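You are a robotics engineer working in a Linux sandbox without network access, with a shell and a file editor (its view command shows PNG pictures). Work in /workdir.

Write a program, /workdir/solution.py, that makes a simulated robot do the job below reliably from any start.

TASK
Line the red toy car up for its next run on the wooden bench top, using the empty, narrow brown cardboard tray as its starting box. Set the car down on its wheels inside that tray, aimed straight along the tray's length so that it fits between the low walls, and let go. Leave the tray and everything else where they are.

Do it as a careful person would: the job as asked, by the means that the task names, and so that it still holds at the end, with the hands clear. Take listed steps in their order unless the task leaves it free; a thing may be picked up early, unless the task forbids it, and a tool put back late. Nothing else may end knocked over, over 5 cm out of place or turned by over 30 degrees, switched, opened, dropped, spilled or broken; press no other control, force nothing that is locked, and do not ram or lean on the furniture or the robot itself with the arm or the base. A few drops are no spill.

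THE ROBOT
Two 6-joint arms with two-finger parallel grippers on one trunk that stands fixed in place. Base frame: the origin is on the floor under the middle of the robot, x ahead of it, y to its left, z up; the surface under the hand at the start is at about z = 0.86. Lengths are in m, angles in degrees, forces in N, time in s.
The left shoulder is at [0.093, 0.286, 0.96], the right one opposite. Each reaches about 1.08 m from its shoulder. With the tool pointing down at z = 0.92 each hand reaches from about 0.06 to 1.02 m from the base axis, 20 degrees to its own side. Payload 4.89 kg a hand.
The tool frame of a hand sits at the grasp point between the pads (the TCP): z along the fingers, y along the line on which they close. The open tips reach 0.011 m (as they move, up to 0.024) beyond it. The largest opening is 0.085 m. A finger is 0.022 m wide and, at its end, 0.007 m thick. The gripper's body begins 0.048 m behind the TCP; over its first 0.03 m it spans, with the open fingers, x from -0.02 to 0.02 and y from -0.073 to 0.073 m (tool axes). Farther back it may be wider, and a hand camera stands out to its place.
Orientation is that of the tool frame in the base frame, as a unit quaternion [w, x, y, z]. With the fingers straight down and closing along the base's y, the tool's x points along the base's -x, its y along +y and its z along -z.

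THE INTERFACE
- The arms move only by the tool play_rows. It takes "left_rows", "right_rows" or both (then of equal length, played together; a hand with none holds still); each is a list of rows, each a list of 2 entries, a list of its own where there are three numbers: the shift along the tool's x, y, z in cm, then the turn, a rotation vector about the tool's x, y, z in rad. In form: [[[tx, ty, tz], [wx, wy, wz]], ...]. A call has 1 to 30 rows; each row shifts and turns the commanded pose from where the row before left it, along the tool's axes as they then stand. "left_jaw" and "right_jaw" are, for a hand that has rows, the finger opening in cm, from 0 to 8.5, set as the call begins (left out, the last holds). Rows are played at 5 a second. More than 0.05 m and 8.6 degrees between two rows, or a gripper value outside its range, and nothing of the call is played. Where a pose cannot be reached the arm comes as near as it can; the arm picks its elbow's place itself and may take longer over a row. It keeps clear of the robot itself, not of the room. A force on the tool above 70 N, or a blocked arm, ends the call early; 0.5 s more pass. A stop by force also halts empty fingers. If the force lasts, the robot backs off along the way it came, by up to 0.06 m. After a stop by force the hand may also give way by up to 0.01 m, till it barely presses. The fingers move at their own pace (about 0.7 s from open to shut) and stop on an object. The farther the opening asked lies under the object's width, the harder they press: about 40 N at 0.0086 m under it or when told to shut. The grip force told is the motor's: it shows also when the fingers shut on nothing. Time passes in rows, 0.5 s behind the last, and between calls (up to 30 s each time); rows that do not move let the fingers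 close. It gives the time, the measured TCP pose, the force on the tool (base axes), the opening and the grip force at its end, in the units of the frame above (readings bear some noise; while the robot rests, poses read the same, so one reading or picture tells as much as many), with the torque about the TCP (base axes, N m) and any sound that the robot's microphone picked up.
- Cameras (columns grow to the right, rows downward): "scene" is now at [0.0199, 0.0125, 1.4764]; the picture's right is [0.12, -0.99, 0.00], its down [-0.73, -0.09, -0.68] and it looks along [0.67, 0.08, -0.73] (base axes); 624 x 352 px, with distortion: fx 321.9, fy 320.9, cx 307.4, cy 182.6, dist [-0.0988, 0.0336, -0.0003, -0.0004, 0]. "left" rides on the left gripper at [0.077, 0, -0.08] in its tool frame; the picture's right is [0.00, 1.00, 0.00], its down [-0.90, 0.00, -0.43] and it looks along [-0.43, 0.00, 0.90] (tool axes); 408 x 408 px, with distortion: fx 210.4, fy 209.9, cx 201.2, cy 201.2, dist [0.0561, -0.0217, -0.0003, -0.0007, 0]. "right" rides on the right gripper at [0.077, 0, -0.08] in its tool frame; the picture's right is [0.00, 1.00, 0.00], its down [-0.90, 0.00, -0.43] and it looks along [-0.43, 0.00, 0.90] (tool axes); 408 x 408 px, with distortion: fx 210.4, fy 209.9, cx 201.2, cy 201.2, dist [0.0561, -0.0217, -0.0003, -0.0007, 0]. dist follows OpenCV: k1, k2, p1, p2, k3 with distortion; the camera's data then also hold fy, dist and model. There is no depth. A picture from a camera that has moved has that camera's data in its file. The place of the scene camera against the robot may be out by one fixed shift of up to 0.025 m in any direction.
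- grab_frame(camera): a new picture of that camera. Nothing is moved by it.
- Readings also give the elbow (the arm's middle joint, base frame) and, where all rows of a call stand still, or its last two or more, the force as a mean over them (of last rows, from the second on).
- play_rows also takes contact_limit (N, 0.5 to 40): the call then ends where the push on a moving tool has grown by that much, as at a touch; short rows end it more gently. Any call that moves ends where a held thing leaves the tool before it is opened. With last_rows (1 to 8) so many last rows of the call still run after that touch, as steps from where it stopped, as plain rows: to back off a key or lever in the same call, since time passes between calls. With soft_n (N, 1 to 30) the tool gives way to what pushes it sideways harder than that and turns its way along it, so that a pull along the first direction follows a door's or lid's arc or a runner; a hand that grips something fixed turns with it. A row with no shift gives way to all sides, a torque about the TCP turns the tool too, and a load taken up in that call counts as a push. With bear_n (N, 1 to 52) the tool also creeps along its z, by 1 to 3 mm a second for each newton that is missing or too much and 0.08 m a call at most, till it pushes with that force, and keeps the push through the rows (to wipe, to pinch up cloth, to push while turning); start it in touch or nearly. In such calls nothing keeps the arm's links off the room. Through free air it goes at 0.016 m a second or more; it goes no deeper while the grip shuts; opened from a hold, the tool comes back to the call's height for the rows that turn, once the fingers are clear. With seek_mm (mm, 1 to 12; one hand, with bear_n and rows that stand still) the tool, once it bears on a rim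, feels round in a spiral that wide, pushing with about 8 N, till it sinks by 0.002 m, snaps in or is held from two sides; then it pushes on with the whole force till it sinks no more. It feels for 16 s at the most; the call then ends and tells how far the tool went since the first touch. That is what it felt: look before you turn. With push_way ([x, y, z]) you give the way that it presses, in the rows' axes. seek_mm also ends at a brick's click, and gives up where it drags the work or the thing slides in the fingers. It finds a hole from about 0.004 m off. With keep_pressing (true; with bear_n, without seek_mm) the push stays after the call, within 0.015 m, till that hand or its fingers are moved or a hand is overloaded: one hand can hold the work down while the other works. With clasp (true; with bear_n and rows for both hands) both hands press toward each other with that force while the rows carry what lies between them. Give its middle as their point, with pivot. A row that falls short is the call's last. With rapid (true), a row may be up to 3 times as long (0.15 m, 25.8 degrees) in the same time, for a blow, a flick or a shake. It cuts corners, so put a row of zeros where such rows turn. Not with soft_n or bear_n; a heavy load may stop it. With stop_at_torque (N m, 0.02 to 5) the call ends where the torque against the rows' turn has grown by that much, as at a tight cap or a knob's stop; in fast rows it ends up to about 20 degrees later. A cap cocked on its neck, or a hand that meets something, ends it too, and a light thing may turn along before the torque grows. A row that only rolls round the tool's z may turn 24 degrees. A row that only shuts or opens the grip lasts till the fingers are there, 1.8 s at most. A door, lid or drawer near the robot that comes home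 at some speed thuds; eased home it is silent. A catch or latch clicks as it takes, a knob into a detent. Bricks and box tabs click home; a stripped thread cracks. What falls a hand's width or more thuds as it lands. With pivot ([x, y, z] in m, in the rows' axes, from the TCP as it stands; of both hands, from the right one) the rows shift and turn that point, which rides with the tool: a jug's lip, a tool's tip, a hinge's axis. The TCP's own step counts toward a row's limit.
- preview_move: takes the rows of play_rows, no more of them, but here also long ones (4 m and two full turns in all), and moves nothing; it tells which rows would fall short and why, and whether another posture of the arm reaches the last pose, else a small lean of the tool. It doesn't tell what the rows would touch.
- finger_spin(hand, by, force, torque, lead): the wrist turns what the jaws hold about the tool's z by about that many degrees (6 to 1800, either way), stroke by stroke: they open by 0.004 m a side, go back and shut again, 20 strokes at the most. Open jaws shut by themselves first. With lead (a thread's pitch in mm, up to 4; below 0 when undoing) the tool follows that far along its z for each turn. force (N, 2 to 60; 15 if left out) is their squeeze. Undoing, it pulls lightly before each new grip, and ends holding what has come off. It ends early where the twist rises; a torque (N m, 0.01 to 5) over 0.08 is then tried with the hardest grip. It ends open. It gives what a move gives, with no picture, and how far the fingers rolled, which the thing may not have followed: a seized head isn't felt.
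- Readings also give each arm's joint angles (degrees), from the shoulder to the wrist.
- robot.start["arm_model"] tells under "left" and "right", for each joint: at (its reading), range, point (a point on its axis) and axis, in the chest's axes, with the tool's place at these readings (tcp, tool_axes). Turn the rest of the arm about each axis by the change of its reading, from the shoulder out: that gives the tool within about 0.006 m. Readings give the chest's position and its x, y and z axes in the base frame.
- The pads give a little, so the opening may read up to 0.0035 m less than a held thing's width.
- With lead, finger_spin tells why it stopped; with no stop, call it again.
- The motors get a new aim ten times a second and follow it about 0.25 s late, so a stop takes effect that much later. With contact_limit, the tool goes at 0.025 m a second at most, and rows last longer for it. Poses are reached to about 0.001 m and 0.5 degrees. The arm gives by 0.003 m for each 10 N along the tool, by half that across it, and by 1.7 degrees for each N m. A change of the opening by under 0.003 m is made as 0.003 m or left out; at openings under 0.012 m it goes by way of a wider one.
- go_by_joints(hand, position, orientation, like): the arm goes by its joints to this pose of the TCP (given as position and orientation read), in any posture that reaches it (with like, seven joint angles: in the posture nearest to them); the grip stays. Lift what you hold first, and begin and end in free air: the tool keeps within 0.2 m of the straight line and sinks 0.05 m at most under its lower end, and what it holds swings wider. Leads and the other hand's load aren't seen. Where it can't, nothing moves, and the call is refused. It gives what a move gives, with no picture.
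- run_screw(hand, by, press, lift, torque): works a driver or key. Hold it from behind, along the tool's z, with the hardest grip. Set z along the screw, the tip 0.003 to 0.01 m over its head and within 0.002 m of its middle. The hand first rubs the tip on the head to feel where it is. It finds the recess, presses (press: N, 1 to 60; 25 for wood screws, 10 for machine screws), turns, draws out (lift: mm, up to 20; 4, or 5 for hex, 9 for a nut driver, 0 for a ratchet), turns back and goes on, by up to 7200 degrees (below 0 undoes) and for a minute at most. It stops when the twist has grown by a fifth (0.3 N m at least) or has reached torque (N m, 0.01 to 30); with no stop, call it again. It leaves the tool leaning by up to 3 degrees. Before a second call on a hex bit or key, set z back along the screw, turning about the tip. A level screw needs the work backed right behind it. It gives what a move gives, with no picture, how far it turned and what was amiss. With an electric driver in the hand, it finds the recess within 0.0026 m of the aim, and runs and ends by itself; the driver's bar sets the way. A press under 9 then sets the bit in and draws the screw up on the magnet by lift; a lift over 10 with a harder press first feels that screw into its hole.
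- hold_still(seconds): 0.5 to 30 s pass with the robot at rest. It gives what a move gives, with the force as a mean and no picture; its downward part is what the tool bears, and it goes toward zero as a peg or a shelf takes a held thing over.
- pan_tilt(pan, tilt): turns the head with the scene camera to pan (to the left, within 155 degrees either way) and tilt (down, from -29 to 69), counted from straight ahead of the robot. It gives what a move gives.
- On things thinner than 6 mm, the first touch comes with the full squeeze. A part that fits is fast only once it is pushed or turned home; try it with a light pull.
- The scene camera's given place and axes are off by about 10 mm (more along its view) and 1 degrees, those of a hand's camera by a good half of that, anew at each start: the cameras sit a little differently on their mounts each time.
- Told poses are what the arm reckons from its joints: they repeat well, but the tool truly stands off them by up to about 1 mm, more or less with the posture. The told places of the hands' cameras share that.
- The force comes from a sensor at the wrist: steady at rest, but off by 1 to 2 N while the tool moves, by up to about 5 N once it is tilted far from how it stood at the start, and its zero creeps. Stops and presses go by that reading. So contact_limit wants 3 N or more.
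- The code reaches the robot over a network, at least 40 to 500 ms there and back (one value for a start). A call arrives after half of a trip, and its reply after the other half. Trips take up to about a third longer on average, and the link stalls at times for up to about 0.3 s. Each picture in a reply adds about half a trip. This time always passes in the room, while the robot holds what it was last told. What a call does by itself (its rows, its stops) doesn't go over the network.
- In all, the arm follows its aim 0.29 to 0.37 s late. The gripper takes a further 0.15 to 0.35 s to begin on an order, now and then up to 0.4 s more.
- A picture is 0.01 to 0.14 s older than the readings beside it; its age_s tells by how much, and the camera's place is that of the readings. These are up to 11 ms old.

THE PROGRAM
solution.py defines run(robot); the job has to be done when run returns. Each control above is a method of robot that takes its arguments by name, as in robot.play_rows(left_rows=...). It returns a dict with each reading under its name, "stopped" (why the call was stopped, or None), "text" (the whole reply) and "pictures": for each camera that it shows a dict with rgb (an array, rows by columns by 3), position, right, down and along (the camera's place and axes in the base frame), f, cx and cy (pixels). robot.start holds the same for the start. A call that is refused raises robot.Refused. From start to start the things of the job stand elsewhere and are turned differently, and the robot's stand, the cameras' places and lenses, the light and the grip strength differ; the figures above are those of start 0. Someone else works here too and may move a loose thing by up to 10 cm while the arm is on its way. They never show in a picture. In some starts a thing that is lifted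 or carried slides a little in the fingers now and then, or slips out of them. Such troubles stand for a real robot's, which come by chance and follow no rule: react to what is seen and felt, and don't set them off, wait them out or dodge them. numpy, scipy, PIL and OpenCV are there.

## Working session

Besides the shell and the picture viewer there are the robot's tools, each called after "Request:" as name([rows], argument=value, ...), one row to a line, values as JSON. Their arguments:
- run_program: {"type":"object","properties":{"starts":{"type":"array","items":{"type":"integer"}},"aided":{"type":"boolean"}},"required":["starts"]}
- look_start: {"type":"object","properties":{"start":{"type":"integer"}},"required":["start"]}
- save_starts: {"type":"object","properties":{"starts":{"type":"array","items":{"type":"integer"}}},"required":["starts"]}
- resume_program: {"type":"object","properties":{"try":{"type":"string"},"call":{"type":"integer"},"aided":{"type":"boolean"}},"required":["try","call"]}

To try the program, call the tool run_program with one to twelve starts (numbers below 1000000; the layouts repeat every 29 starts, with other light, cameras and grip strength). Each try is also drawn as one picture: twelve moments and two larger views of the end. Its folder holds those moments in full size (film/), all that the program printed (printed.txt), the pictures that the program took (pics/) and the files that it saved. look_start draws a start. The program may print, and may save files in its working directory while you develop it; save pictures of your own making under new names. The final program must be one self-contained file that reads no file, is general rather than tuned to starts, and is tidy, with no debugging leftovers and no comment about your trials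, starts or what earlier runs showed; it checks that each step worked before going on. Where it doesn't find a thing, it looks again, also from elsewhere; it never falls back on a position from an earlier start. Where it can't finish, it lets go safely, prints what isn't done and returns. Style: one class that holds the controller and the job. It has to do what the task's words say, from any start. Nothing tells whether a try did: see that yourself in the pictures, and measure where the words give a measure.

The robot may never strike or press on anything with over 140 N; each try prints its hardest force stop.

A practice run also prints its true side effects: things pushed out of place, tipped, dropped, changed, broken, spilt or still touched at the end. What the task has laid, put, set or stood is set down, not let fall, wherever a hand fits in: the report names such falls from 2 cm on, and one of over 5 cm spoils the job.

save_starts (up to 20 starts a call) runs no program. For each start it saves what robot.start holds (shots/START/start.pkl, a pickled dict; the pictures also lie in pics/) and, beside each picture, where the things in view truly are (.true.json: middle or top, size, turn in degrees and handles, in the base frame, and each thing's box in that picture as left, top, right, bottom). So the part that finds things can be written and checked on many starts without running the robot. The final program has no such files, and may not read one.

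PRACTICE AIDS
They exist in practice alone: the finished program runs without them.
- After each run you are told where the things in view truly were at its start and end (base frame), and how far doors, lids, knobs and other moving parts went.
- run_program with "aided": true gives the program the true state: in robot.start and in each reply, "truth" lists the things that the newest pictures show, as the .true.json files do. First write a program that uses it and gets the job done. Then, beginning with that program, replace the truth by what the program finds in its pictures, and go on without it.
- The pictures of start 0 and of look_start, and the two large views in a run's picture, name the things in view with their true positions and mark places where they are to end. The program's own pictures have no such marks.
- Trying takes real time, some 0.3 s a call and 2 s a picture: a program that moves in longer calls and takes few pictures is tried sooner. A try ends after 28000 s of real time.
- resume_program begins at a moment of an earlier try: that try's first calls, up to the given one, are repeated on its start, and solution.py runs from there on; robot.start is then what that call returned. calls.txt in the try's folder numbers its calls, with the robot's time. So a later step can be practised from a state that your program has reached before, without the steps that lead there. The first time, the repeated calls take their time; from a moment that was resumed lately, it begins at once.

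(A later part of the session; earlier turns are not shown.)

```bash
cd /workdir/dev && cat part_move.py
```

```text
    # ------------------------------------------------------------------ motion

    def tool_frame(self, hand):
        w, x, y, z = self.state[hand + "_orientation"]
        return np.array(self.state[hand + "_position"]), Rotation.from_quat([x, y, z, w]).as_matrix()

    def pose(self, hand):
        position, axes = self.tool_frame(hand)
        heading, roll, pitch = Rotation.from_matrix(axes * [-1, 1, -1]).as_euler("ZXY", degrees=True)
        return np.r_[position, heading, -pitch, roll]

    def posture(self, hand, poses):
        """For hand poses: the way the arm points, how far it is overstretched, its wrist's spin."""
        axes = tool_axes(poses)
        fingers = axes[..., 2]
        wrist = poses[..., :3] - HAND_LENGTH * fingers - self.arm_bases[hand]
        radius = np.maximum(np.hypot(wrist[..., 0], wrist[..., 1]), 2 * WRIST_OFFSET)
        bearing = (np.arctan2(wrist[..., 1], wrist[..., 0])
                   + SIDE[hand] * np.arcsin(WRIST_OFFSET / radius))
        way = np.stack([np.cos(bearing), np.sin(bearing), 0 * bearing], axis=-1)
        link = np.cross(fingers, np.cross(UP, way))
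        bend = np.linalg.norm(link, axis=-1)
        link /= bend[..., None]
        forearm_end = wrist - WRIST_LINK * link
        return SimpleNamespace(
            bearing=np.degrees(bearing), way=way, bend=bend, forearm_end=forearm_end,
            excess=np.hypot((forearm_end * way).sum(axis=-1), forearm_end[..., 2]) - ARM_REACH,
            spin=np.degrees(np.arccos(np.clip(-(link * axes[..., 0]).sum(axis=-1), -1, 1))))

    def reachable(self, hand, poses):
        arm = self.posture(hand, poses)
        return (arm.excess < 0) & (arm.spin < WRIST_SPIN) & (arm.bend > 0.6)

    def path(self, hand, start, goal, step=0.04, turn=7.0):
        """Poses along a line, with the wrist turning within its range and drawn into reach."""
        ends = np.array([start, goal], float)
        bearing = self.posture(hand, ends).bearing
        ends[:, 3] = bearing + wrap(ends[:, 3] - bearing).clip(-WRIST_SPIN - 6, WRIST_SPIN + 6)
        change = ends[1] - ends[0]
        count = int(max(np.linalg.norm(change[:3]) / step, np.linalg.norm(change[3:]) / turn)) + 1
        poses = np.linspace(ends[0], ends[1], count + 1)[1:]
        for _ in range(3):
            arm = self.posture(hand, poses)
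            poses[:, :3] -= np.maximum(arm.excess - 0.002, 0)[:, None] * arm.way
        return poses

    def follow(self, hand, poses, **options):
        """Move a hand through poses. True if it arrived. Only a touch asked for may stop it."""
        position, axes = self.tool_frame(hand)
        rows = []
        for pose in poses:
            shift = pose[:3] - position
            turn = Rotation.from_matrix(axes.T @ tool_axes(pose)).as_rotvec()
            parts = int(max(np.linalg.norm(shift) / 0.048, np.linalg.norm(turn) / 0.145)) + 1
            for _ in range(parts):
                rows.append([(shift @ axes * 100 / parts).tolist(), (turn / parts).tolist()])
                axes = axes @ Rotation.from_rotvec(turn / parts).as_matrix()
            position = pose[:3]
        for first in range(0, len(rows), 30):
            self.state = self.robot.play_rows(**{hand + "_rows": rows[first:first + 30]}, **options)
            if self.state["stopped"]:
                if "contact_limit" in options:
                    return False
                raise RuntimeError(self.state["stopped"])
        return np.linalg.norm(self.tool_frame(hand)[0] - position) < 0.006

    def move(self, hand, goal, step=0.04, **options):
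        return self.follow(hand, self.path(hand, self.pose(hand), goal, step), **options)

    def set_jaws(self, opening):
        self.state = self.robot.play_rows(**{self.hand + "_rows": [[[0, 0, 0], [0, 0, 0]]],
                                             self.hand + "_jaw": 100 * opening})

    def gap(self):
        return self.state[self.hand + "_finger_gap"]

    def grips_something(self):
        return self.gap() > 0.015 and self.state[self.hand + "_grip_force"] > 5

    def look(self, camera):
        shot = self.develop(camera, self.robot.grab_frame(camera=camera)["pictures"][camera])
        if shot.jaws_open:
            self.calibrate(shot)
        return shot

    def let_go(self):
        """Open the fingers and draw them back from what lies between them."""
        if self.grips_something():
            self.set_jaws(min(self.gap() + 0.022, 0.085))
        self.held = None
        self.move(self.hand, backed_off(self.pose(self.hand), 0.08), step=0.02)
        self.set_jaws(0.085)

    def park(self, hand):
        """Take a hand up and aside, out of the head's view and the other arm's way."""
        goal = np.array([0.40, 0.45 * SIDE[hand], 1.17, 0, 0, 0])
        pose = self.pose(hand)
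        if pose[2] < 1.05:
            self.move(hand, np.r_[pose[:2], 1.09, pose[3:]])
        if np.linalg.norm(pose[:3] - goal[:3]) > 0.01:
            self.move(hand, goal)

    # ---------------------------------------------------------------- planning

    @staticmethod
    def grip_poses(middle, heading, lean, roll=0.0):
        """Hand poses with the fingertips between the axles, higher than the tray's rim."""
        poses = np.stack(np.broadcast_arrays(*middle, heading, lean, roll), axis=-1)
        poses[..., :3] -= FINGER_REACH * tool_axes(poses)[..., 2]
        poses[..., 2] += 0.011 * np.abs(np.sin(np.radians(poses[..., 4]))) - 0.006
        return poses

    def link_points(self, hand, poses):
        """Points along the wrist's cross link and the forearm, for each hand pose."""
        arm = self.posture(hand, poses)
        span = np.minimum(arm.excess, 0) + ARM_REACH
        slope = (np.arccos((span ** 2 + FOREARM ** 2 - UPPER_ARM ** 2) / (2 * span * FOREARM))
                 - np.arcsin(arm.forearm_end[:, 2] / span))[:, None]
        to_elbow = np.sin(slope) * UP - np.cos(slope) * arm.way
        outward = SIDE[hand] * WRIST_OFFSET * np.cross(UP, arm.way)
        return np.array([self.arm_bases[hand] + arm.forearm_end + out * outward + back * to_elbow
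                         for out, back in ((0, 0), (0.5, 0), (1, 0), (1, 0.08), (1, 0.16))])

    def crowding(self, hand, poses, laden=False):
        """A cost that grows as the arm comes near other things.

        A laden hand has the car in it, and sets it down at the end.
        """
        if self.obstacles is None:
            return 0.0
        if laden:
            poses = np.vstack([poses, poses[-1] - LIFT])
        balls = poses[:, None, :3] + np.einsum("pij,bj->pbi", tool_axes(poses), HAND_BALLS[:, :3])
        gap = min((self.obstacles.query(balls)[0] - HAND_BALLS[:, 3]).min(),
                  self.obstacles.query(self.link_points(hand, poses))[0].min() - LINK_RADIUS)
        if laden:
            ends = [poses[:, :3] + end * level_axes(poses[:, 3])[..., 0] - 0.02 * UP
                    for end in (-0.035, 0.035)]
            gap = min(gap, self.obstacles.query(ends)[0].min() - 0.04)
        return 2000 * max(0.02 - gap, 0) + 8000 * max(0.004 - gap, 0)

    def plan_grip(self, favoured=None):
        """Choose the hand and grip that take the car to the tray most easily.

        Far off, the fingers must lean to reach it. They may have to take it at a skew or a roll
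        as well, so that it swivels or tilts as they shut. A grip that cannot go on to the tray
        is the last choice, and one like a grip that has failed is shunned.
        """
        turn, lean, skew, roll = (a.ravel() for a in np.meshgrid(
            (0, 180), np.arange(-45, 46, 5), np.arange(-30, 31, 10), np.arange(-20, 21, 5)))
        grips = self.grip_poses(self.car.middle, yaw_of(self.car.axes) + turn + skew, lean, roll)
        strain = np.abs(lean) + 0.4 * np.maximum(lean, 0) + 2.0 * np.abs(skew) + 2.5 * np.abs(roll)
        for failed in self.failed_grips:
            apart = np.linalg.norm((backed_off(grips, HAND_LENGTH) - failed)[:, :3], axis=1)
            strain += 80 * np.maximum(1 - apart / 0.08, 0)
        options = []
        for hand in SIDE:
            usable = self.reachable(hand, grips) & self.reachable(hand, grips + LIFT / 2)
            for flip in (0, 180):
                places = self.grip_poses([*self.tray.pose[:2], BENCH_Z + CAR_HALF[2]],
                                         self.tray.pose[2] + flip, lean) + LIFT
                direct = self.reachable(hand, places)
                cost = strain + 150 * ~direct - 15 * (hand == favoured)
                options += [(cost[k], hand, grips[k], places[k], direct[k])
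                            for k in np.flatnonzero(usable)]
        best = None
        for cost, hand, grip, place, direct in sorted(options, key=lambda option: option[0])[:600]:
            if best is not None and cost >= best.cost:
                break
            cost += self.crowding(hand, np.array([backed_off(grip, d) for d in (0, 0.05, 0.1, 0.15)]))
            if direct:
                way = self.path(hand, grip + LIFT, place)
                cost += 0.5 * len(way) + self.crowding(hand, way, laden=True)
            if best is None or cost < best.cost:
                best = SimpleNamespace(cost=cost, hand=hand, grip=grip, heading=place[3])
        return best

    def view_pose(self, hand, place, yaw, distance):
        """A pose from which a hand's camera sees a place on the bench, along a line at yaw."""
        options = []
        for turn, lean in itertools.product((0, 180), range(-40, 41, 10)):
            pose = np.array([place[0], place[1], BENCH_Z + 0.01, yaw + turn, lean, 0])
            pose[:3] -= tool_axes(pose) @ (CAMERA_PLACE + distance * np.array([-0.27, 0, 0.963]))
            pose[2] = max(pose[2], BENCH_Z + distance - 0.10)
            way = self.path(hand, self.pose(hand), pose)
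            miss = np.linalg.norm(way[-1, :3] - pose[:3]) + abs(wrap(way[-1, 3] - pose[3])) / 500
            cost = abs(lean + 10) + 25 * (turn > 0) + 1500 * miss + self.crowding(hand, way)
            options.append((cost, way[-1]))
        return min(options, key=lambda option: option[0])[1]

    def held_car(self, position, axes):
        """Where the held car is with the tool at a position and axes."""
        return SimpleNamespace(middle=position + axes @ self.held.middle, axes=axes @ self.held.axes)

    @staticmethod
    def wheel_height(car):
        return (car.middle + WHEELS @ car.axes.T)[..., 2].min() - BENCH_Z

    def holding_pose(self, place, heading, height):
        """The hand pose that holds the car over a place, its wheels so high over the bench."""
        pose = np.r_[0, 0, 0, heading, self.held.lean, 0]
        car = self.held_car(np.zeros(3), tool_axes(pose))
        pose[:3] = [*(place[:2] - car.middle[:2]), height - self.wheel_height(car)]
        return pose
```

```bash
cd /workdir/dev && cat part_see.py
```

```text
    # ---------------------------------------------------------------- pictures

    def develop(self, camera, picture):
        """Keep a picture with its camera's model and the colour measures used on it."""
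        rgb = picture["rgb"].astype(np.float32)
        red, green, blue = np.log(cv2.GaussianBlur(rgb, (0, 0), 0.7) + 12).transpose(2, 0, 1)
        tint = red - 2 * green + blue  # high for red, low for yellow, the same in shade
        shot = SimpleNamespace(
            camera=camera, told_eye=np.array(picture["position"]),
            told_axes=np.array([picture[key] for key in ("right", "down", "along")]),
            lens=np.array([[picture["f"], 0, picture["cx"]],
                           [0, picture.get("fy", picture["f"]), picture["cy"]], [0, 0, 1]]),
            dist=np.array(picture.get("dist", np.zeros(5)), float),
            light=np.log(rgb.mean(axis=2) + 8), tint=tint, warmth=red - blue,
            redness=np.minimum(tint - np.median(tint), 1.5 * (red - green)),
            car=None, jaws_open=camera != "scene" and self.state[camera + "_finger_gap"] > 0.084)
        shot.tool = self.tool_frame(camera) if camera in SIDE else None
        self.shots.append(shot)
        self.remount(shot)
        return shot

    def remount(self, shot):
        """Correct a picture's viewpoint by what is known of its camera's mount."""
        *shift, twist = self.mounts[shot.camera]
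        shot.eye = shot.told_eye + shift @ shot.told_axes
        shot.axes = level_axes(twist).T @ shot.told_axes

    def calibrate(self, shot):
        """Find how a hand's camera sits on its mount, from the open fingertips it sees."""
        hand = shot.camera
        views = [s for s in self.shots if s.camera == hand and s.jaws_open]
        backdrop = np.mean([0.5 * s.warmth + s.light for s in views], axis=0)
        position, axes = shot.tool
        points, normals = [], []
        for (start, end, normal, count), side in itertools.product(FINGERTIP_EDGES, (-1, 1)):
            points += list(np.linspace(start, end, count) * [1, side, 1] / 1000)
            normals += [np.multiply(normal, [1, side, 1])] * count
        points = (position - shot.told_eye + points @ axes.T) @ shot.told_axes.T
        normals = normals @ axes.T @ shot.told_axes.T

        def contrast(shifts, twist, width):
            outside, inside = (
                self.sample(backdrop, self.pixels(
                    shot, (points + step * normals - shifts[:, None] / 1000) @ level_axes(twist)))
                for step in (width, -width))
            return np.tanh((outside - inside) / 1.2).mean(axis=1)

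        grid = np.mgrid[-15:16, -15:16, -32:33:2].reshape(3, -1).T
        first = np.r_[grid[np.argmax(contrast(grid, 0.0, 0.001))], 0.0]
        fit = minimize(lambda x: 0.004 * x[3] ** 2 - contrast(x[None, :3], x[3], 0.0005)[0], first,
                       method="Nelder-Mead",
                       options={"initial_simplex": first + 0.7 * np.eye(5, 4), "xatol": 0.03})
        self.mounts[hand] = fit.x / [1000, 1000, 1000, 1]
        for earlier in self.shots:
            self.remount(earlier)

    @staticmethod
    def pixels(shot, points):
        """Pixel coordinates of points in the camera's axes; far outside for those unseen."""
        x, y, z = np.moveaxis(points, -1, 0)
        x, y = x / np.maximum(z, 1e-3), y / np.maximum(z, 1e-3)
        k1, k2, p1, p2, k3 = shot.dist
        r2 = x * x + y * y
        gain = 1 + r2 * (k1 + r2 * (k2 + r2 * k3))
        uv = np.stack([x * gain + 2 * p1 * x * y + p2 * (r2 + 2 * x * x),
                       y * gain + 2 * p2 * x * y + p1 * (r2 + 2 * y * y)], axis=-1)
        uv = uv * np.diag(shot.lens)[:2] + shot.lens[:2, 2]
        return np.where(((z > 1e-3) & (r2 < 2.6))[..., None], uv, -1000).astype(np.float32)

    def project(self, shot, points):
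        return self.pixels(shot, (points - shot.eye) @ shot.axes.T)

    def silhouette(self, shot, origin, axes, parts):
        """The pixels covered by convex parts, each given by its corners in a frame."""
        mask = np.zeros(shot.light.shape, np.uint8)
        for part in parts:
            uv = self.project(shot, origin + np.array(part) @ axes.T)
            uv = uv[uv[:, 0] > -1000]
            if len(uv) > 2:
                cv2.fillConvexPoly(mask, cv2.convexHull(np.round(uv).astype(np.int32)), 1)
        return mask > 0

    @staticmethod
    def rays(shot, pixels):
        flat = cv2.undistortPoints(np.array(pixels, float).reshape(-1, 1, 2), shot.lens, shot.dist)
        rays = np.c_[flat[:, 0], np.ones(len(flat))] @ shot.axes
        return rays / np.linalg.norm(rays, axis=1, keepdims=True)

    @staticmethod
    def sample(image, uv):
        return cv2.remap(image.astype(np.float32), uv, None, cv2.INTER_LINEAR)

    # ----------------------------------------------------------------- the car

    @staticmethod
    def profile_distances():
        """Signed distance to the car's side profile, on a 0.5 mm grid round its middle."""
        inside = np.zeros((401, 401), np.uint8)
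        cv2.fillPoly(inside, [np.round(CAR_PROFILE * 2000 + 200).astype(np.int32)], 1)
        edge = ndimage.distance_transform_edt
        return (edge(1 - inside) - edge(inside) + inside) / 2000

    def miss_distances(self, eye, rays, car):
        """By how much each ray misses the car's body; below zero where it goes through."""
        depth = (rays @ (car.middle - eye))[:, None] + np.linspace(-0.066, 0.066, 56)
        points = (eye - car.middle + depth[..., None] * rays[:, None]) @ car.axes
        cells = [points[..., 2] * 2000 + 200, points[..., 0] * 2000 + 200]
        bevel = 0.002
        a = ndimage.map_coordinates(self.profile, cells, order=1, mode="nearest") + bevel
        b = np.abs(points[..., 1]) - CAR_HALF_BODY + bevel
        distance = np.hypot(np.maximum(a, 0), np.maximum(b, 0)) + np.minimum(np.maximum(a, b), 0)
        return distance.min(axis=1) - bevel

    def car_mask(self, shot, car, wheels=False):
        """The pixels that the car covers."""
        sides = (-CAR_HALF_BODY, CAR_HALF_BODY)
        parts = [[(x, y, z) for x, z in (a, b, (0, 0)) for y in sides]
                 for a, b in zip(CAR_PROFILE, np.roll(CAR_PROFILE, 1, axis=0))]
        return self.silhouette(shot, car.middle, car.axes, parts + (list(WHEELS) if wheels else []))

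    @staticmethod
    def red_blobs(shot):
        """Masks of the red things in a picture, without the red glow in the shade beside them."""
        red = (shot.redness > 0.36).astype(np.uint8)
        labels, count = ndimage.label(cv2.dilate(red, np.ones((5, 5))))
        labels *= red
        strong = np.bincount(labels[shot.redness > 0.55], minlength=count + 1)
        blobs = [labels == k for k in np.argsort(-strong)[:8] if k and strong[k] >= 12]
        return [blob & (shot.light > np.percentile(shot.light[blob], 60) - 1.0) for blob in blobs]

    def fit_car(self, shot, blob, guess, slack):
        """Fit the body to a blob's outline.

        slack tells how far the pose may stray from the guess: along, across and up (m),
        then about those three ways (degrees). Zeros hold it fixed.
        """
        contours = cv2.findContours(blob.astype(np.uint8), cv2.RETR_EXTERNAL,
                                    cv2.CHAIN_APPROX_NONE)[0]
        outline = np.vstack(contours)[:, 0]
        outline = outline[((outline > 0) & (outline < np.array(blob.shape[::-1]) - 1)).all(axis=1)]
        eye, rays = shot.eye, self.rays(shot, outline[::len(outline) // 130 + 1])
        unit = max(np.linalg.norm(guess.middle - eye) / shot.lens[0, 0], 0.0007)
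        slack, frame = np.array(slack, float), level_axes(yaw_of(guess.axes))

        def moved(values):
            step = np.zeros(6)
            step[slack > 0] = values * slack[slack > 0]
            turn = Rotation.from_rotvec(frame @ step[3:], degrees=True).as_matrix()
            return SimpleNamespace(middle=guess.middle + frame @ step[:3], axes=turn @ guess.axes)

        def misses(values):
            return (self.miss_distances(eye, rays, moved(values)) + WORN_EDGE) / unit

        def residuals(values, softness):
            # Wheels, fingers and glare cut into the outline, so misses inward count less.
            miss = misses(values)
            scale = softness * np.where(miss > 0, 2.0, 1.0)
            damped = np.sign(miss) * scale * np.sqrt(np.log1p((miss / scale) ** 2))
            return np.r_[damped * np.sqrt(60 / len(miss)), values]

        values = np.zeros(np.count_nonzero(slack))
        for softness in (5.0, 1.2):
            fit = least_squares(residuals, values, args=(softness,), max_nfev=15, ftol=1e-3)
            values = fit.x
        car = moved(values)
        body = self.car_mask(shot, car)
        car.cost, car.overlap = fit.cost, (body & blob).sum() / max((body | blob).sum(), 1)
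        return car

    def blob_at_height(self, shot, blob, height):
        """The place and the area of a blob, if it lies so high over the bench."""
        ray = self.rays(shot, np.argwhere(blob).mean(axis=0)[::-1])[0]
        depth = (BENCH_Z + height - shot.eye[2]) / min(ray[2], -1e-3)
        return (shot.eye + depth * ray,
                blob.sum() * (depth / shot.lens[0, 0]) ** 2 * (ray @ shot.axes[2]) ** 3)

    def fit_resting(self, shot, blob, place, roll, slack):
        """The best fit, at any yaw, of a car that lies rolled by so much about its length."""
        def overlap(guess):
            body = self.car_mask(shot, guess)
            return (body & blob).sum() / (body | blob).sum()

        def guess(yaw):
            return SimpleNamespace(middle=place, axes=turned("ZX", yaw, roll))

        yaw = max(range(0, 360, 15), key=lambda yaw: overlap(guess(yaw)))
        return min((self.fit_car(shot, blob, guess(yaw + turn), slack) for turn in (0, 180)),
                   key=lambda fit: fit.cost)

    def spot_car(self, shot, near=None):
        """The car where it rests, or None if it is not seen."""
        found = []
        for blob in self.red_blobs(shot):
            place, area = self.blob_at_height(shot, blob, 0.038)
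            place[2] = BENCH_Z + CAR_HALF[2]
            if (not 0.001 < area < 0.011 or np.linalg.norm(place[:2]) > 1.25
                    or (near is not None and np.linalg.norm(place - near) > 0.25)):
                continue
            close = shot.camera != "scene"
            car = self.fit_resting(shot, blob, place, 0, [0.03, 0.03, 0.004 * close, 0, 0, 30])
            if close and car.cost > GOOD_FIT:
                askew = min((self.fit_resting(shot, blob, place, roll, [0.03, 0.03, 0.008, 15, 10, 30])
                             for roll in (0, 100, -100, 180)), key=lambda fit: fit.cost)
                car = askew if askew.cost < 0.6 * car.cost else car
            car.middle[2] -= min(self.wheel_height(car), 0)
            found.append(car)
        return max((car for car in found if car.overlap > 0.35), key=lambda car: car.overlap,
                   default=None)

    # ---------------------------------------------------------------- the tray

    def match_rim(self, shot, hidden, guess, reach, yaws, scales, cell):
        """Search a picture, flattened onto the rim's plane, for the rim's four bright bands.

        The scale takes up the error in the camera's height. The result tells the share
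        of the rim that is in view, and how clear that part is, from 0 to 1.
        """
        eye = shot.eye
        origin = np.array([guess[0], guess[1], BENCH_Z + TRAY_HEIGHT])
        steps = round(reach / cell)
        half = steps + np.round((TRAY_HALF * max(scales) + 0.004) / cell).astype(int)
        u, v = np.mgrid[-half[0]:half[0] + 1, -half[1]:half[1] + 1] * cell
        grid = np.stack([u, v, 0 * u], axis=-1)
        straight = 2 * (TRAY_HALF - 0.011)
        width = max(0.0008, 0.7 * np.linalg.norm(origin - eye) / shot.lens[0, 0], cell) / cell
        edge = round(TRAY_WALL / 2 / cell)
        window = np.arange(-steps, steps + 1)
        nearness = -0.02 * (window[:, None] ** 2 + window ** 2) / steps ** 2
        best = None
        for yaw in guess[2] + yaws:
            axes = level_axes(yaw)
            uv = self.project(shot, origin + grid @ axes.T)
            light, seen = self.sample(shot.light, uv), self.sample(~hidden, uv) > 0.99
            walls = []
            for along, across in ((0, 1), (1, 0)):
                slope = ndimage.gaussian_filter1d(light, 0.7 * width, axis=across, order=1)
                valid = ndimage.minimum_filter1d(seen, 2 * round(edge + 2 * width) + 1, axis=across)
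                slope = ndimage.uniform_filter1d(slope * valid, round(0.012 / cell), axis=along)
                rise = np.arcsinh(slope * width / 0.015) / 3
                band = (np.roll(rise, edge, across) - np.roll(rise, -edge, across)) / 2
                length = round(straight[along] / cell) | 1
                share = straight[along] / straight.sum() / 2
                walls.append(share * ndimage.uniform_filter1d(
                    np.stack([band * valid, valid]), length, axis=along + 1))
            for scale in scales:
                du, dv = np.round((TRAY_HALF - TRAY_WALL / 2) * scale / cell).astype(int)
                total = sum(walls[k][:, half[0] + i - steps:half[0] + i + steps + 1,
                                     half[1] + j - steps:half[1] + j + steps + 1]
                            for k, i, j in ((0, 0, dv), (0, 0, -dv), (1, du, 0), (1, -du, 0)))
                merit = total[0] + nearness * 0.3 - 1.0 * (scale - 1) ** 2
                i, j = np.unravel_index(np.argmax(merit), merit.shape)
                if best is None or merit[i, j] > best.merit:
                    middle = origin + axes @ [window[i] * cell, window[j] * cell, 0]
                    best = SimpleNamespace(
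                        merit=merit[i, j], pose=np.array([middle[0], middle[1], yaw]), scale=scale,
                        shot=shot, doubt=0.0, seen=total[1, i, j],
                        clear=total[0, i, j] / max(total[1, i, j], 0.05))
        return best

    def fit_tray(self, shot, guess, reach, turn):
        """The tray's rim in a hand's picture, within reach (m) and turn (degrees) of a guess."""
        hidden = self.hidden_pixels(shot)
        rough = self.match_rim(shot, hidden, guess, reach, np.arange(-turn, turn + 0.1, 1.5),
                               np.arange(0.955, 1.05, 0.015), 0.002 if reach > 0.02 else 0.001)
        return self.match_rim(shot, hidden, rough.pose, 0.003, np.arange(-1.5, 1.6, 0.25),
                              rough.scale + np.arange(-0.02, 0.021, 0.005), 0.0004)

    def is_brown(self, tray):
        view = self.bench_view(tray.shot, BENCH_Z + TRAY_HEIGHT)
        inside = view.seen & (outside_box(MAP, tray.pose[:2], tray.pose[2], TRAY_HALF) < 0)
        return view.wood[inside].sum() > 0.35 * inside.sum()

    def hidden_pixels(self, shot):
        """Where the gripper or the car covers a hand's picture."""
        dull = (shot.light < np.log(110)) & (shot.warmth < 0.2)
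        dull[:round(0.55 * len(dull))] = False
        hidden = ndimage.binary_opening(dull | (shot.redness > 0.36), np.ones((5, 5)))
        if shot.jaws_open:
            hidden |= self.silhouette(shot, *shot.tool, OPEN_GRIPPER)
        if shot.car is not None:
            hidden |= self.car_mask(shot, shot.car, wheels=True)
        return ndimage.binary_dilation(hidden, iterations=3)

    # --------------------------------------------------------------- the bench

    def bench_view(self, shot, z):
        """A picture flattened onto the map and compared with the wood round the car."""
        uv = self.project(shot, np.dstack([MAP, np.full(MAP.shape[:2], z)]))
        hidden = self.hidden_pixels(shot) & (shot.camera != "scene")
        seen = self.sample(~hidden, uv) > 0.99
        light, tint, warmth = (self.sample(a, uv) for a in (shot.light, shot.tint, shot.warmth))
        near = seen & (np.linalg.norm(MAP - self.car.middle[:2], axis=-1) < 0.2)
        if near.sum() < 500:
            near = seen if seen.any() else ~seen
        near = near & (warmth >= np.percentile(warmth[near], 30))
        light, tint = light - np.median(light[near]), tint - np.median(tint[near])
        warmth = warmth / max(np.median(warmth[near]), 0.1)
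        plain = seen & (np.abs(tint) < 0.2)
        wood = plain & (warmth > 0.55) & (warmth < 2.0)
        return SimpleNamespace(seen=seen, light=light, wood=wood,
                               bright_wood=wood & (warmth * np.exp(light) > 0.65),
                               glare=plain & ~wood & (light > 0) & (warmth > 0.2))

    def spot_trays(self, shot):
        """Merits and poses of brown, tray-sized patches darker than the bench on all sides."""
        view = self.bench_view(shot, BENCH_Z + TRAY_HEIGHT / 2)
        light = np.clip(view.light, -1.0, 0.4) * view.seen
        bench = (view.wood | view.glare) & (view.light > -0.5)
        offsets = np.moveaxis(np.mgrid[-26:27, -26:27], 0, -1) * CELL

        def mean(image, patch):
            return cv2.filter2D(image.astype(np.float32), -1, patch / patch.sum())

        yaws, merits = np.arange(0, 180, 5), []
        for yaw in yaws:
            local = offsets @ level_axes(yaw)[:2, :2]
            out = np.abs(local) - TRAY_HALF
            steps = []
            for axis, way in itertools.product((0, 1), (-1, 1)):
                side = (local[..., axis] * way > 0) & (out[..., 1 - axis] < -0.004)
                depth = out[..., axis]
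                steps.append(mean(light, side & (depth > 0.010) & (depth < 0.025))
                             - mean(light, side & (depth > -0.015) & (depth < 0.004)))
            steps = np.tanh(np.array(steps) / 0.3)
            out = out.max(axis=-1)
            ring = (out > 0.010) & (out < 0.030)
            merits.append((steps.mean(axis=0) + steps.min(axis=0)) / 2
                          * mean(view.wood, out < 0) ** 2 * mean(bench, ring)
                          * np.minimum(2 * mean(view.bright_wood, ring), 1))
        best, yaw = np.max(merits, axis=0), yaws[np.argmax(merits, axis=0)]
        peaks = ((best == ndimage.maximum_filter(best, 31)) & (best > 0.12)
                 & (np.linalg.norm(MAP, axis=-1) < 1.15))
        return [(best[i, j], np.r_[MAP[i, j], yaw[i, j]]) for i, j in np.argwhere(peaks)]

    def map_obstacles(self):
        """Columns of points over whatever the hands' cameras never saw as bare bench.

        Their height is guessed from their width.
        """
        def square(size):
            return np.ones((size, size))

        wood = bright = bare = seen = np.zeros(MAP.shape[:2], bool)
        for shot in self.shots:
            if shot.jaws_open and shot.eye[2] > BENCH_Z + 0.17:
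                view = self.bench_view(shot, BENCH_Z)
                other = view.seen & ~view.wood & ~view.glare
                shine = view.glare & (ndimage.uniform_filter(1.0 * view.wood - other, 17) > -0.02)
                bare = bare | ndimage.binary_opening(view.wood | shine, square(3))
                wood, bright, seen = wood | view.wood, bright | view.bright_wood, seen | view.seen
        labels, _ = ndimage.label(ndimage.binary_opening(bright, square(5)))
        labels[labels != np.argmax(np.r_[0, np.bincount(labels.ravel())[1:]])] = 0
        bench = np.zeros(bare.shape, np.uint8)
        if labels.any():
            cv2.fillConvexPoly(bench, cv2.convexHull(np.argwhere(labels.T).astype(np.int32)), 1)
        at_car = outside_box(MAP, self.car.middle[:2], yaw_of(self.car.axes), CAR_HALF[:2]) < 0.012
        at_tray = outside_box(MAP, self.tray.pose[:2], self.tray.pose[2], TRAY_HALF) < 0.012
        taken = ndimage.binary_opening(seen & ~bare & (bench > 0) & ~at_car & ~at_tray, square(5))
        taken = ndimage.binary_dilation(ndimage.binary_closing(taken, square(5)), iterations=2)
        self.bare = ndimage.binary_closing(wood | at_car, square(3)) & (bench > 0) & ~taken
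        radius = ndimage.distance_transform_edt(ndimage.binary_fill_holes(taken)) * CELL
        height = taken * np.clip(3 * ndimage.maximum_filter(radius, 41) - 0.03, 0.05, 0.17)
        points = [(*place, BENCH_Z + z) for z in np.arange(0.02, 0.18, 0.02)
                  for place in MAP[::2, ::2][height[::2, ::2] > z - 0.01]]
        for place in self.spot_bottles():
            self.bare &= np.linalg.norm(MAP - place, axis=-1) > BOTTLE_RADIUS
            points += [place @ np.eye(2, 3) + level_axes(turn) @ [BOTTLE_RADIUS, 0, BENCH_Z + z]
                       for turn in range(0, 360, 30) for z in np.linspace(0.02, BOTTLE_HEIGHT, 12)]
        self.obstacles = cKDTree(points) if points else None

    def spot_bottles(self):
        """Places of clear bottles, which the bench shines through, told by their blue caps."""
        for shot in self.shots:
            if not shot.jaws_open or shot.eye[2] < BENCH_Z + BOTTLE_HEIGHT + 0.05:
                continue
            blue = ((shot.warmth < np.percentile(shot.warmth, 10) - 0.22) & (shot.light > np.log(70))
                    & (shot.tint > shot.warmth - 0.25)
                    & ~self.silhouette(shot, *shot.tool, OPEN_GRIPPER))
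            labels, count = ndimage.label(ndimage.binary_opening(blue, np.ones((3, 3))))
            for cap in (labels == k for k in range(1, count + 1)):
                place, area = self.blob_at_height(shot, cap, BOTTLE_HEIGHT - 0.005)
                if 0.0005 < area < 0.003 and np.linalg.norm(place - shot.eye) < 0.5:
                    yield place[:2]

    def free_places(self):
        """Places near where the car stood that have room for it, each with that room's radius."""
        tray = self.tray
        bare = self.bare & (outside_box(MAP, tray.pose[:2], tray.pose[2], TRAY_HALF) > tray.doubt)
        places, room = MAP[::4, ::4], ndimage.distance_transform_edt(bare)[::4, ::4] * CELL
        roomy = (room > 0.08) & (np.linalg.norm(places - self.picked_at, axis=-1) < 0.2)
        return zip(places[roomy], room[roomy])
```

```bash
cd /workdir/dev && cat build.py trace.py x_move.py x_drop.py summ.py && python3 build.py dev x_move.py && ls ../runs
```

```text
import sys
R=lambda n:open('/workdir/dev/'+n).read()
src=R('part_head.py')+'\n'+R('part_helpers.py')+R('part_job.py')+R('part_move.py')+R('part_see.py')+'\ndef run(robot):\n    CarParker(robot).run()\n'
if len(sys.argv)>1: src+=R('trace.py')
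if len(sys.argv)>2: src+=R(sys.argv[2])
open('/workdir/solution.py','w').write(src)


# ---- development tracing
import pickle, time
_out=[]; _log=[]
def _f(x):
    if isinstance(x,SimpleNamespace):
        d=vars(x)
        if 'rgb' in d or 'light' in d: return 'shot'
        if 'middle' in d: return f"car{np.round(x.middle,4)} yaw {yaw_of(x.axes):.1f} tilt {np.degrees(np.arccos(min(1,x.axes[2,2]))):.1f} cost {d.get('cost',0):.0f} ov {d.get('overlap',0):.2f}"
        if 'clear' in d: return f"tray{np.round(x.pose,4)} sc {x.scale:.3f} merit {x.merit:.2f} seen {x.seen:.2f} clear {x.clear:.2f}"
        if 'grip' in d: return f"plan {x.hand} cost {x.cost:.0f} {np.round(x.grip,3)} -> {x.heading:.0f}"
    if isinstance(x,np.ndarray): return str(np.round(x,3))
    return str(x)
def _wrap(name,args=False):
    fn=getattr(CarParker,name)
    def w(self,*a,**k):
        r=fn(self,*a,**k)
        _out.append(f"{self.state['time']:6.1f} {name}({', '.join(map(_f,a[args:])) if args is not False else ''}) {_f(r)}")
        return r
    setattr(CarParker,name,w)
for n in ('spot_car','refit_car','plan_grip','tray_has_moved','touch_down','shows_parked','sight_car','carry_aside','let_go'): _wrap(n)
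_wrap('fit_tray',2)
_poses=[]
_follow=CarParker.follow
def _fol(self,hand,poses,**o):
    _poses.append((hand,np.vstack([self.pose(hand),poses]),self.held is not None,len(_log)))
    return _follow(self,hand,poses,**o)
CarParker.follow=_fol
class _Proxy:
    def __init__(s,r): s.r=r; s.start=r.start; s.Refused=r.Refused; s.last=r.start
    def __getattr__(s,n):
        fn=getattr(s.r,n)
        def w(**k):
            o=fn(**k)
            if n=='grab_frame':
                _log.append(dict(cam=k['camera'],pic=o['pictures'][k['camera']],truth=o.get('truth'),state={a:b for a,b in s.last.items() if a not in('pictures','truth','text')}))
                _out.append(f"       pic {len(_log)-1} {k['camera']} "+' '.join(f"TRUE {t['name']} {t.get('top',t.get('centre'))} {t['yaw']} {t.get('tilt','')}" for t in o.get('truth') or [] if t['name']=='toy car' or (t['name']=='egg tray' and 'top' in t)))
            else:
                s.last=o
                if o.get('stopped'): _out.append(f"{o['time']:6.1f} STOP {o['stopped'][:90]}")
            return o
        return w
def run(robot):
    np.set_printoptions(suppress=True,linewidth=200)
    j=CarParker(_Proxy(robot))
    try: _go(j)
    finally:
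        open('trace.txt','w').write('\n'.join(_out)+'\n'); pickle.dump(dict(start={k:v for k,v in robot.start.items()},log=_log,poses=_poses),open('log.pkl','wb'))
def _go(j): j.run()

def _go(j):
    rng=np.random.default_rng(int(j.state['pictures']['scene']['rgb'].sum()))
    mode=MODES[rng.integers(len(MODES))]
    a=rng.uniform(0,2*np.pi); d=rng.uniform(0.03,0.10)*np.array([np.cos(a),np.sin(a),0]); t=rng.uniform(-25,25); done=[]
    print('MODE',mode,np.round(d,3),round(t))
    def shift_car():
        done.append(1); _out.append('SHIFT CAR'); j.car=SimpleNamespace(middle=j.car.middle+d,axes=level_axes(t)@j.car.axes)
    def shift_tray():
        done.append(1); _out.append('SHIFT TRAY'); j.tray.pose=j.tray.pose+d+[0,0,t]
    if mode=='tray':
        ft=j.fit_tray
        def fit(shot,g,reach,turn):
            r=ft(shot,g,reach,turn)
            if reach==0.012 and not done:
                done.append(1); _out.append('SHIFT TRAY'); r.pose=r.pose+d+[0,0,t]
            return r
        j.fit_tray=fit
    if mode=='tray0':
        sp=j.spot_trays
        def spot(shot):
            r=sp(shot)
            if not done: done.append(1); return [(m,p+d+[0,0,t]) for m,p in r]
            return r
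        j.spot_trays=spot
    if mode=='car0':
        ap=j.approach_car
        def app():
            if not done: shift_car()
            return ap()
        j.approach_car=app
    if mode=='car1':
        sc=j.sight_car; n=[]
        def sight(shot):
            r=sc(shot); n.append(1)
            if len(n)==2: shift_car()
            return r
        j.sight_car=sight
    j.run()
MODES=['tray']

def _go(j):
    rng=np.random.default_rng(int(j.state['pictures']['scene']['rgb'].sum()))
    lim=rng.uniform(-0.036,0.01); done=[]
    orig=j.follow
    def follow(hand,poses,**o):
        if not done and j.held is not None and j.tray_distance(j.car)<lim+0.012 and np.linalg.norm(poses[-1][:2]-j.pose(hand)[:2])>0.008:
            done.append(1); _out.append('DROP'); 
            orig(hand,poses,**{hand+'_jaw':4.6}); j.set_jaws(0.0); return True
        return orig(hand,poses,**o)
    j.follow=follow
    j.run()
import pickle,numpy as np,sys,glob,re
for f in sorted(glob.glob(f'/workdir/runs/{sys.argv[1]}_start*'),key=lambda s:int(s.split('start')[1])):
    try: d=pickle.load(open(f+'/log.pkl','rb'))
    except Exception as e: print(f,'nolog'); continue
    tr=open(f+'/trace.txt').read()
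    first={};moved=set();sl=[];gripped=False;out=[]
    for i,l in enumerate(d['log']):
        s=l['state']
        hand=l['cam']
        if hand!='scene' and s[hand+'_finger_gap']<0.05: gripped=True
        for t in l['truth'] or []:
            if 'centre' not in t or t['name'] in('sugar cube',): continue
            if t['name']=='toy car' and gripped:
                if hand!='scene' and 0.03<s[hand+'_finger_gap']<0.05: sl.append(round((s[hand+'_position'][2]-t['centre'][2])*1000))
                continue
            p=np.array(t['centre']); q=first.setdefault(t['name'],p)
            if np.linalg.norm(p-q)>0.004 and t['name'] in ('toy car','egg tray','rubber duck','sponge','egg boiler','kitchen scale','bottle of boiled water') and t['name'] not in moved:
                moved.add(t['name']); out.append(f"MOVED {t['name']} pic{i} {np.round(p-q,3)}")
    cl=[float(x) for x in re.findall(r'fit_tray\(0.012, 3.*clear ([\d.-]+)',tr)]
    cl2=[float(x) for x in re.findall(r'fit_tray\(0.(?:12|03),.*clear ([\d.-]+)',tr)]
    co=[int(x) for x in re.findall(r'spot_car.*cost (\d+)',tr)]
    ov=[float(x) for x in re.findall(r'refit_car.*ov ([\d.]+)',tr)]
    print(f.split('/')[-1],'pics',len(d['log']),'hang',sl and (sl[0],max(sl)),'clr',cl,cl2,'spotcost',max(co or [0]),'minov',min(ov or [1]),'corr',tr.count('tray_has_moved() True'),*out)
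    if 'poses' in d:
        import importlib.util
        if 'S' not in globals():
            spec=importlib.util.spec_from_file_location('sol','/workdir/solution.py'); S=importlib.util.module_from_spec(spec); spec.loader.exec_module(S)
        T={}
        for tt in [d['start'].get('truth')]+[l['truth'] for l in d['log']]:
            for t in tt or []:
                if 'centre' in t: T.setdefault(t['name'],np.array(t['centre'][:2]))
        if 'egg boiler lid' not in T: continue
        B=T['egg boiler lid']
        obs={'boiler':[(B,0.09,0.99),(B,0.045,1.03),(B+[-0.06,0.077],0.025,0.90)],'bottle':[(B+[0.232,0.08],0.03,0.99),(B+[0.232,0.08],0.018,1.022)],'duck':[(T.get('rubber duck',B*0),0.042,0.935)],'sugar':[(B+[0.366,0.186],0.07,0.885)],'bowl':[(B+[0.416,0.433],0.07,0.92)]}
        def cyl(p,c,r,z1):
            dd=np.linalg.norm(p[...,:2]-c,axis=-1)-r; h=p[...,2]-z1
            return np.hypot(np.maximum(dd,0),np.maximum(h,0))+np.minimum(np.maximum(dd,h),0)
        res={}; J=S.CarParker.__new__(S.CarParker); J.arm_bases={'left':np.array([.06,.42,.96]),'right':np.array([.06,-.42,.96])}
        for hand,P,held,k in d['poses']:
            b=P[:,None,:3]+np.einsum('pij,bj->pbi',S.tool_axes(P),S.HAND_BALLS[:,:3]); r=S.HAND_BALLS[:,3]
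            b=np.concatenate([b,J.link_points(hand,P).transpose(1,0,2)],1); r=np.r_[r,[0.055]*5]
            if held:
                e=np.stack([P[:,:3]+x*S.level_axes(P[:,3])[...,0]-[0,0,0.02] for x in(-.035,.035)],1); b=np.concatenate([b,e],1); r=np.r_[r,0.035,0.035]
            for n,cs in obs.items():
                g=min((cyl(b,*c)-r).min() for c in cs)
                if g<res.get(n,(9,))[0]: res[n]=(g,k)
        print('      clear',' '.join(f"{n} {g*1000:.0f}@{k}" for n,(g,k) in res.items() if g<0.05), re.findall(r'plan (\w+ cost [-\d]+) \[[^\]]*?([-\d.]+ +[-\d.]+ +[-\d.]+) *\]',tr)[-1])
003_start0
004_start13
005_start15
005_start22
005_start23
006_start1
006_start10
006_start11
006_start12
006_start2
006_start4
006_start5
006_start6
006_start7
006_start9
008_start22
008_start9
009_start29
009_start30
009_start31
009_start32
009_start33
009_start34
009_start35
009_start36
009_start37
009_start38
009_start39
009_start40
010_start41
010_start42
010_start43
010_start44
010_start45
010_start46
010_start47
010_start48
011_start44
011_start49
011_start50
011_start51
011_start52
011_start53
011_start54
011_start60
011_start64
011_start69
012_start44
012_start51
012_start55
012_start56
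012_start57
012_start60
012_start64
012_start69
013_start102
013_start51
013_start55
013_start73
013_start84
013_start93
014_start58
014_start59
014_start61
014_start62
014_start63
014_start65
014_start66
014_start67
```

Request:
run_program(starts=[58,59,65,61], aided=true)

```text
start 58: the program ran to its end; ended at 199 s after 140 calls; force stops 0; side effects: none; picture: runs/015_start58/film.png
truly, at the start (base frame, m): toy car middle [0.881, 0.127, 0.891], turned 59.0 degrees; egg tray top [0.808, 0.291, 0.864], turned 48.0 degrees; rubber duck middle [0.634, 0.059, 0.898], turned 135.0 degrees; sponge middle [0.646, -0.165, 0.876]; egg boiler start button middle [0.788, -0.149, 0.894], slid to -0.0 (shut 0.0, open 0.002); egg tray middle [0.808, 0.291, 0.871], turned 48.0 degrees; egg boiler lid middle [0.849, -0.227, 0.974], turned to -0.0 degrees (shut 0.0, open 105.0)
truly, at the end (base frame, m): toy car middle [0.809, 0.292, 0.895], turned 48.0 degrees; egg tray middle [0.808, 0.291, 0.871], turned 48.0 degrees; rubber duck middle [0.634, 0.059, 0.898], turned 135.0 degrees; kitchen scale middle [1.153, 0.417, 0.869], turned 135.0 degrees
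truly, parts that move: egg boiler start button slides from 0 (shut) to 2 (open) mm: -0 at the start, -0 to -0 on the way, -0 at the end; egg boiler lid turns from 0 (shut) to 105 (open) degrees: -0 at the start, -0 to -0 on the way, -0 at the end; buckwheat dispenser crank turns from 0 (shut) to 360 (open) degrees: 0 at the start, 0 to 0 on the way, 0 at the end; kitchen scale tare button slides from 0 (shut) to 2 (open) mm: -0 at the start, -0 to -0 on the way, -0 at the end; right bench top drawer slides from 0 (shut) to 520 (open) mm: 0 at the start, 0 to 0 on the way, 0 at the end; right bench middle drawer slides from 0 (shut) to 520 (open) mm: 0 at the start, 0 to 0 on the way, 0 at the end
MODE tray [-0.054 -0.049  0.   ] -19
Setback: the tray is no longer where it was
Setback: the tray is no longer where it was
Done: the car stands on its wheels in the tray, along its length.

start 59: the program ran to its end; ended at 90 s after 64 calls; force stops 0; side effects: none; picture: runs/015_start59/film.png
truly, at the start (base frame, m): toy car middle [0.847, 0.014, 0.891], turned 72.0 degrees; egg tray top [0.706, 0.182, 0.864], turned 134.0 degrees; sponge middle [0.61, -0.2, 0.876]; egg boiler lid middle [0.813, -0.262, 0.974], turned to -0.0 degrees (shut 0.0, open 105.0); egg boiler start button middle [0.753, -0.185, 0.894], slid to -0.0 (shut 0.0, open 0.002); egg tray middle [0.706, 0.182, 0.871], turned 134.0 degrees; rubber duck middle [0.559, 0.063, 0.898], turned 135.0 degrees; egg boiler middle [0.813, -0.262, 0.897], turned -135.0 degrees
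truly, at the end (base frame, m): toy car middle [0.683, 0.208, 0.898], turned 133.0 degrees; egg tray top [0.706, 0.182, 0.864], turned 134.0 degrees; egg tray middle [0.706, 0.182, 0.871], turned 134.0 degrees; rubber duck middle [0.559, 0.063, 0.898], turned 135.0 degrees; sponge middle [0.61, -0.2, 0.876]; right bench top drawer middle [0.727, -0.083, 0.704], slid to 0.0 (shut 0.0, open 0.52)
truly, parts that move: egg boiler lid turns from 0 (shut) to 105 (open) degrees: -0 at the start, -0 to -0 on the way, -0 at the end; egg boiler start button slides from 0 (shut) to 2 (open) mm: -0 at the start, -0 to -0 on the way, -0 at the end; right bench top drawer slides from 0 (shut) to 520 (open) mm: 0 at the start, 0 to 0 on the way, 0 at the end
MODE tray [-0.034  0.033  0.   ] 25
Done: the car stands on its wheels in the tray, along its length.

start 65: the program ran to its end; ended at 63 s after 44 calls; force stops 0; side effects: none; picture: runs/015_start65/film.png
truly, at the start (base frame, m): toy car middle [0.812, 0.06, 0.891], turned 3.0 degrees; egg tray top [0.676, 0.228, 0.864], turned 133.0 degrees; sponge middle [0.575, -0.165, 0.876]; egg tray middle [0.676, 0.228, 0.871], turned 133.0 degrees; rubber duck middle [0.534, 0.088, 0.898], turned 135.0 degrees; egg boiler start button middle [0.718, -0.149, 0.894], slid to -0.0 (shut 0.0, open 0.002); egg boiler lid middle [0.778, -0.227, 0.974], turned to -0.0 degrees (shut 0.0, open 105.0); egg boiler middle [0.778, -0.226, 0.897], turned -135.0 degrees
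truly, at the end (base frame, m): toy car middle [0.677, 0.228, 0.895], turned -47.0 degrees; egg tray top [0.676, 0.228, 0.864], turned 133.0 degrees; egg tray middle [0.676, 0.228, 0.871], turned 133.0 degrees; rubber duck middle [0.534, 0.088, 0.898], turned 135.0 degrees; egg boiler start button middle [0.718, -0.149, 0.894], slid to -0.0 (shut 0.0, open 0.002); sponge middle [0.575, -0.165, 0.876]
truly, parts that move: egg boiler start button slides from 0 (shut) to 2 (open) mm: -0 at the start, -0 to -0 on the way, -0 at the end; egg boiler lid turns from 0 (shut) to 105 (open) degrees: -0 at the start, -0 to -0 on the way, -0 at the end; right bench top drawer slides from 0 (shut) to 520 (open) mm: 0 at the start, 0 to 0 on the way, 0 at the end; buckwheat dispenser crank turns from 0 (shut) to 360 (open) degrees: 0 at the start, 0 to 0 on the way, 0 at the end
MODE tray [-0.071  0.021  0.   ] 9
Done: the car stands on its wheels in the tray, along its length.

start 61: the program ran to its end; ended at 60 s after 44 calls; force stops 0; side effects: none; picture: runs/015_start61/film.png
truly, at the start (base frame, m): toy car middle [0.849, 0.071, 0.891], turned 68.0 degrees; egg tray top [0.772, 0.189, 0.864], turned -135.0 degrees; rubber duck middle [0.588, 0.034, 0.898], turned 135.0 degrees; sponge middle [0.61, -0.2, 0.876]; egg boiler start button middle [0.753, -0.185, 0.894], slid to -0.0 (shut 0.0, open 0.002); egg boiler lid middle [0.813, -0.262, 0.974], turned to -0.0 degrees (shut 0.0, open 105.0); egg tray middle [0.772, 0.189, 0.871], turned -135.0 degrees
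truly, at the end (base frame, m): toy car middle [0.773, 0.188, 0.895], turned 43.0 degrees; egg tray top [0.772, 0.19, 0.864], turned -135.0 degrees; egg tray middle [0.772, 0.19, 0.871], turned -135.0 degrees; rubber duck middle [0.588, 0.034, 0.898], turned 135.0 degrees; kitchen scale middle [1.117, 0.382, 0.869], turned 135.0 degrees; sponge middle [0.61, -0.2, 0.876]
truly, parts that move: egg boiler start button slides from 0 (shut) to 2 (open) mm: -0 at the start, -0 to -0 on the way, -0 at the end; egg boiler lid turns from 0 (shut) to 105 (open) degrees: -0 at the start, -0 to -0 on the way, -0 at the end; right bench top drawer slides from 0 (shut) to 520 (open) mm: 0 at the start, 0 to 0 on the way, 0 at the end; buckwheat dispenser crank turns from 0 (shut) to 360 (open) degrees: 0 at the start, 0 to 0 on the way, 0 at the end
MODE tray [-0.037 -0.011  0.   ] -10
Done: the car stands on its wheels in the tray, along its length.
```

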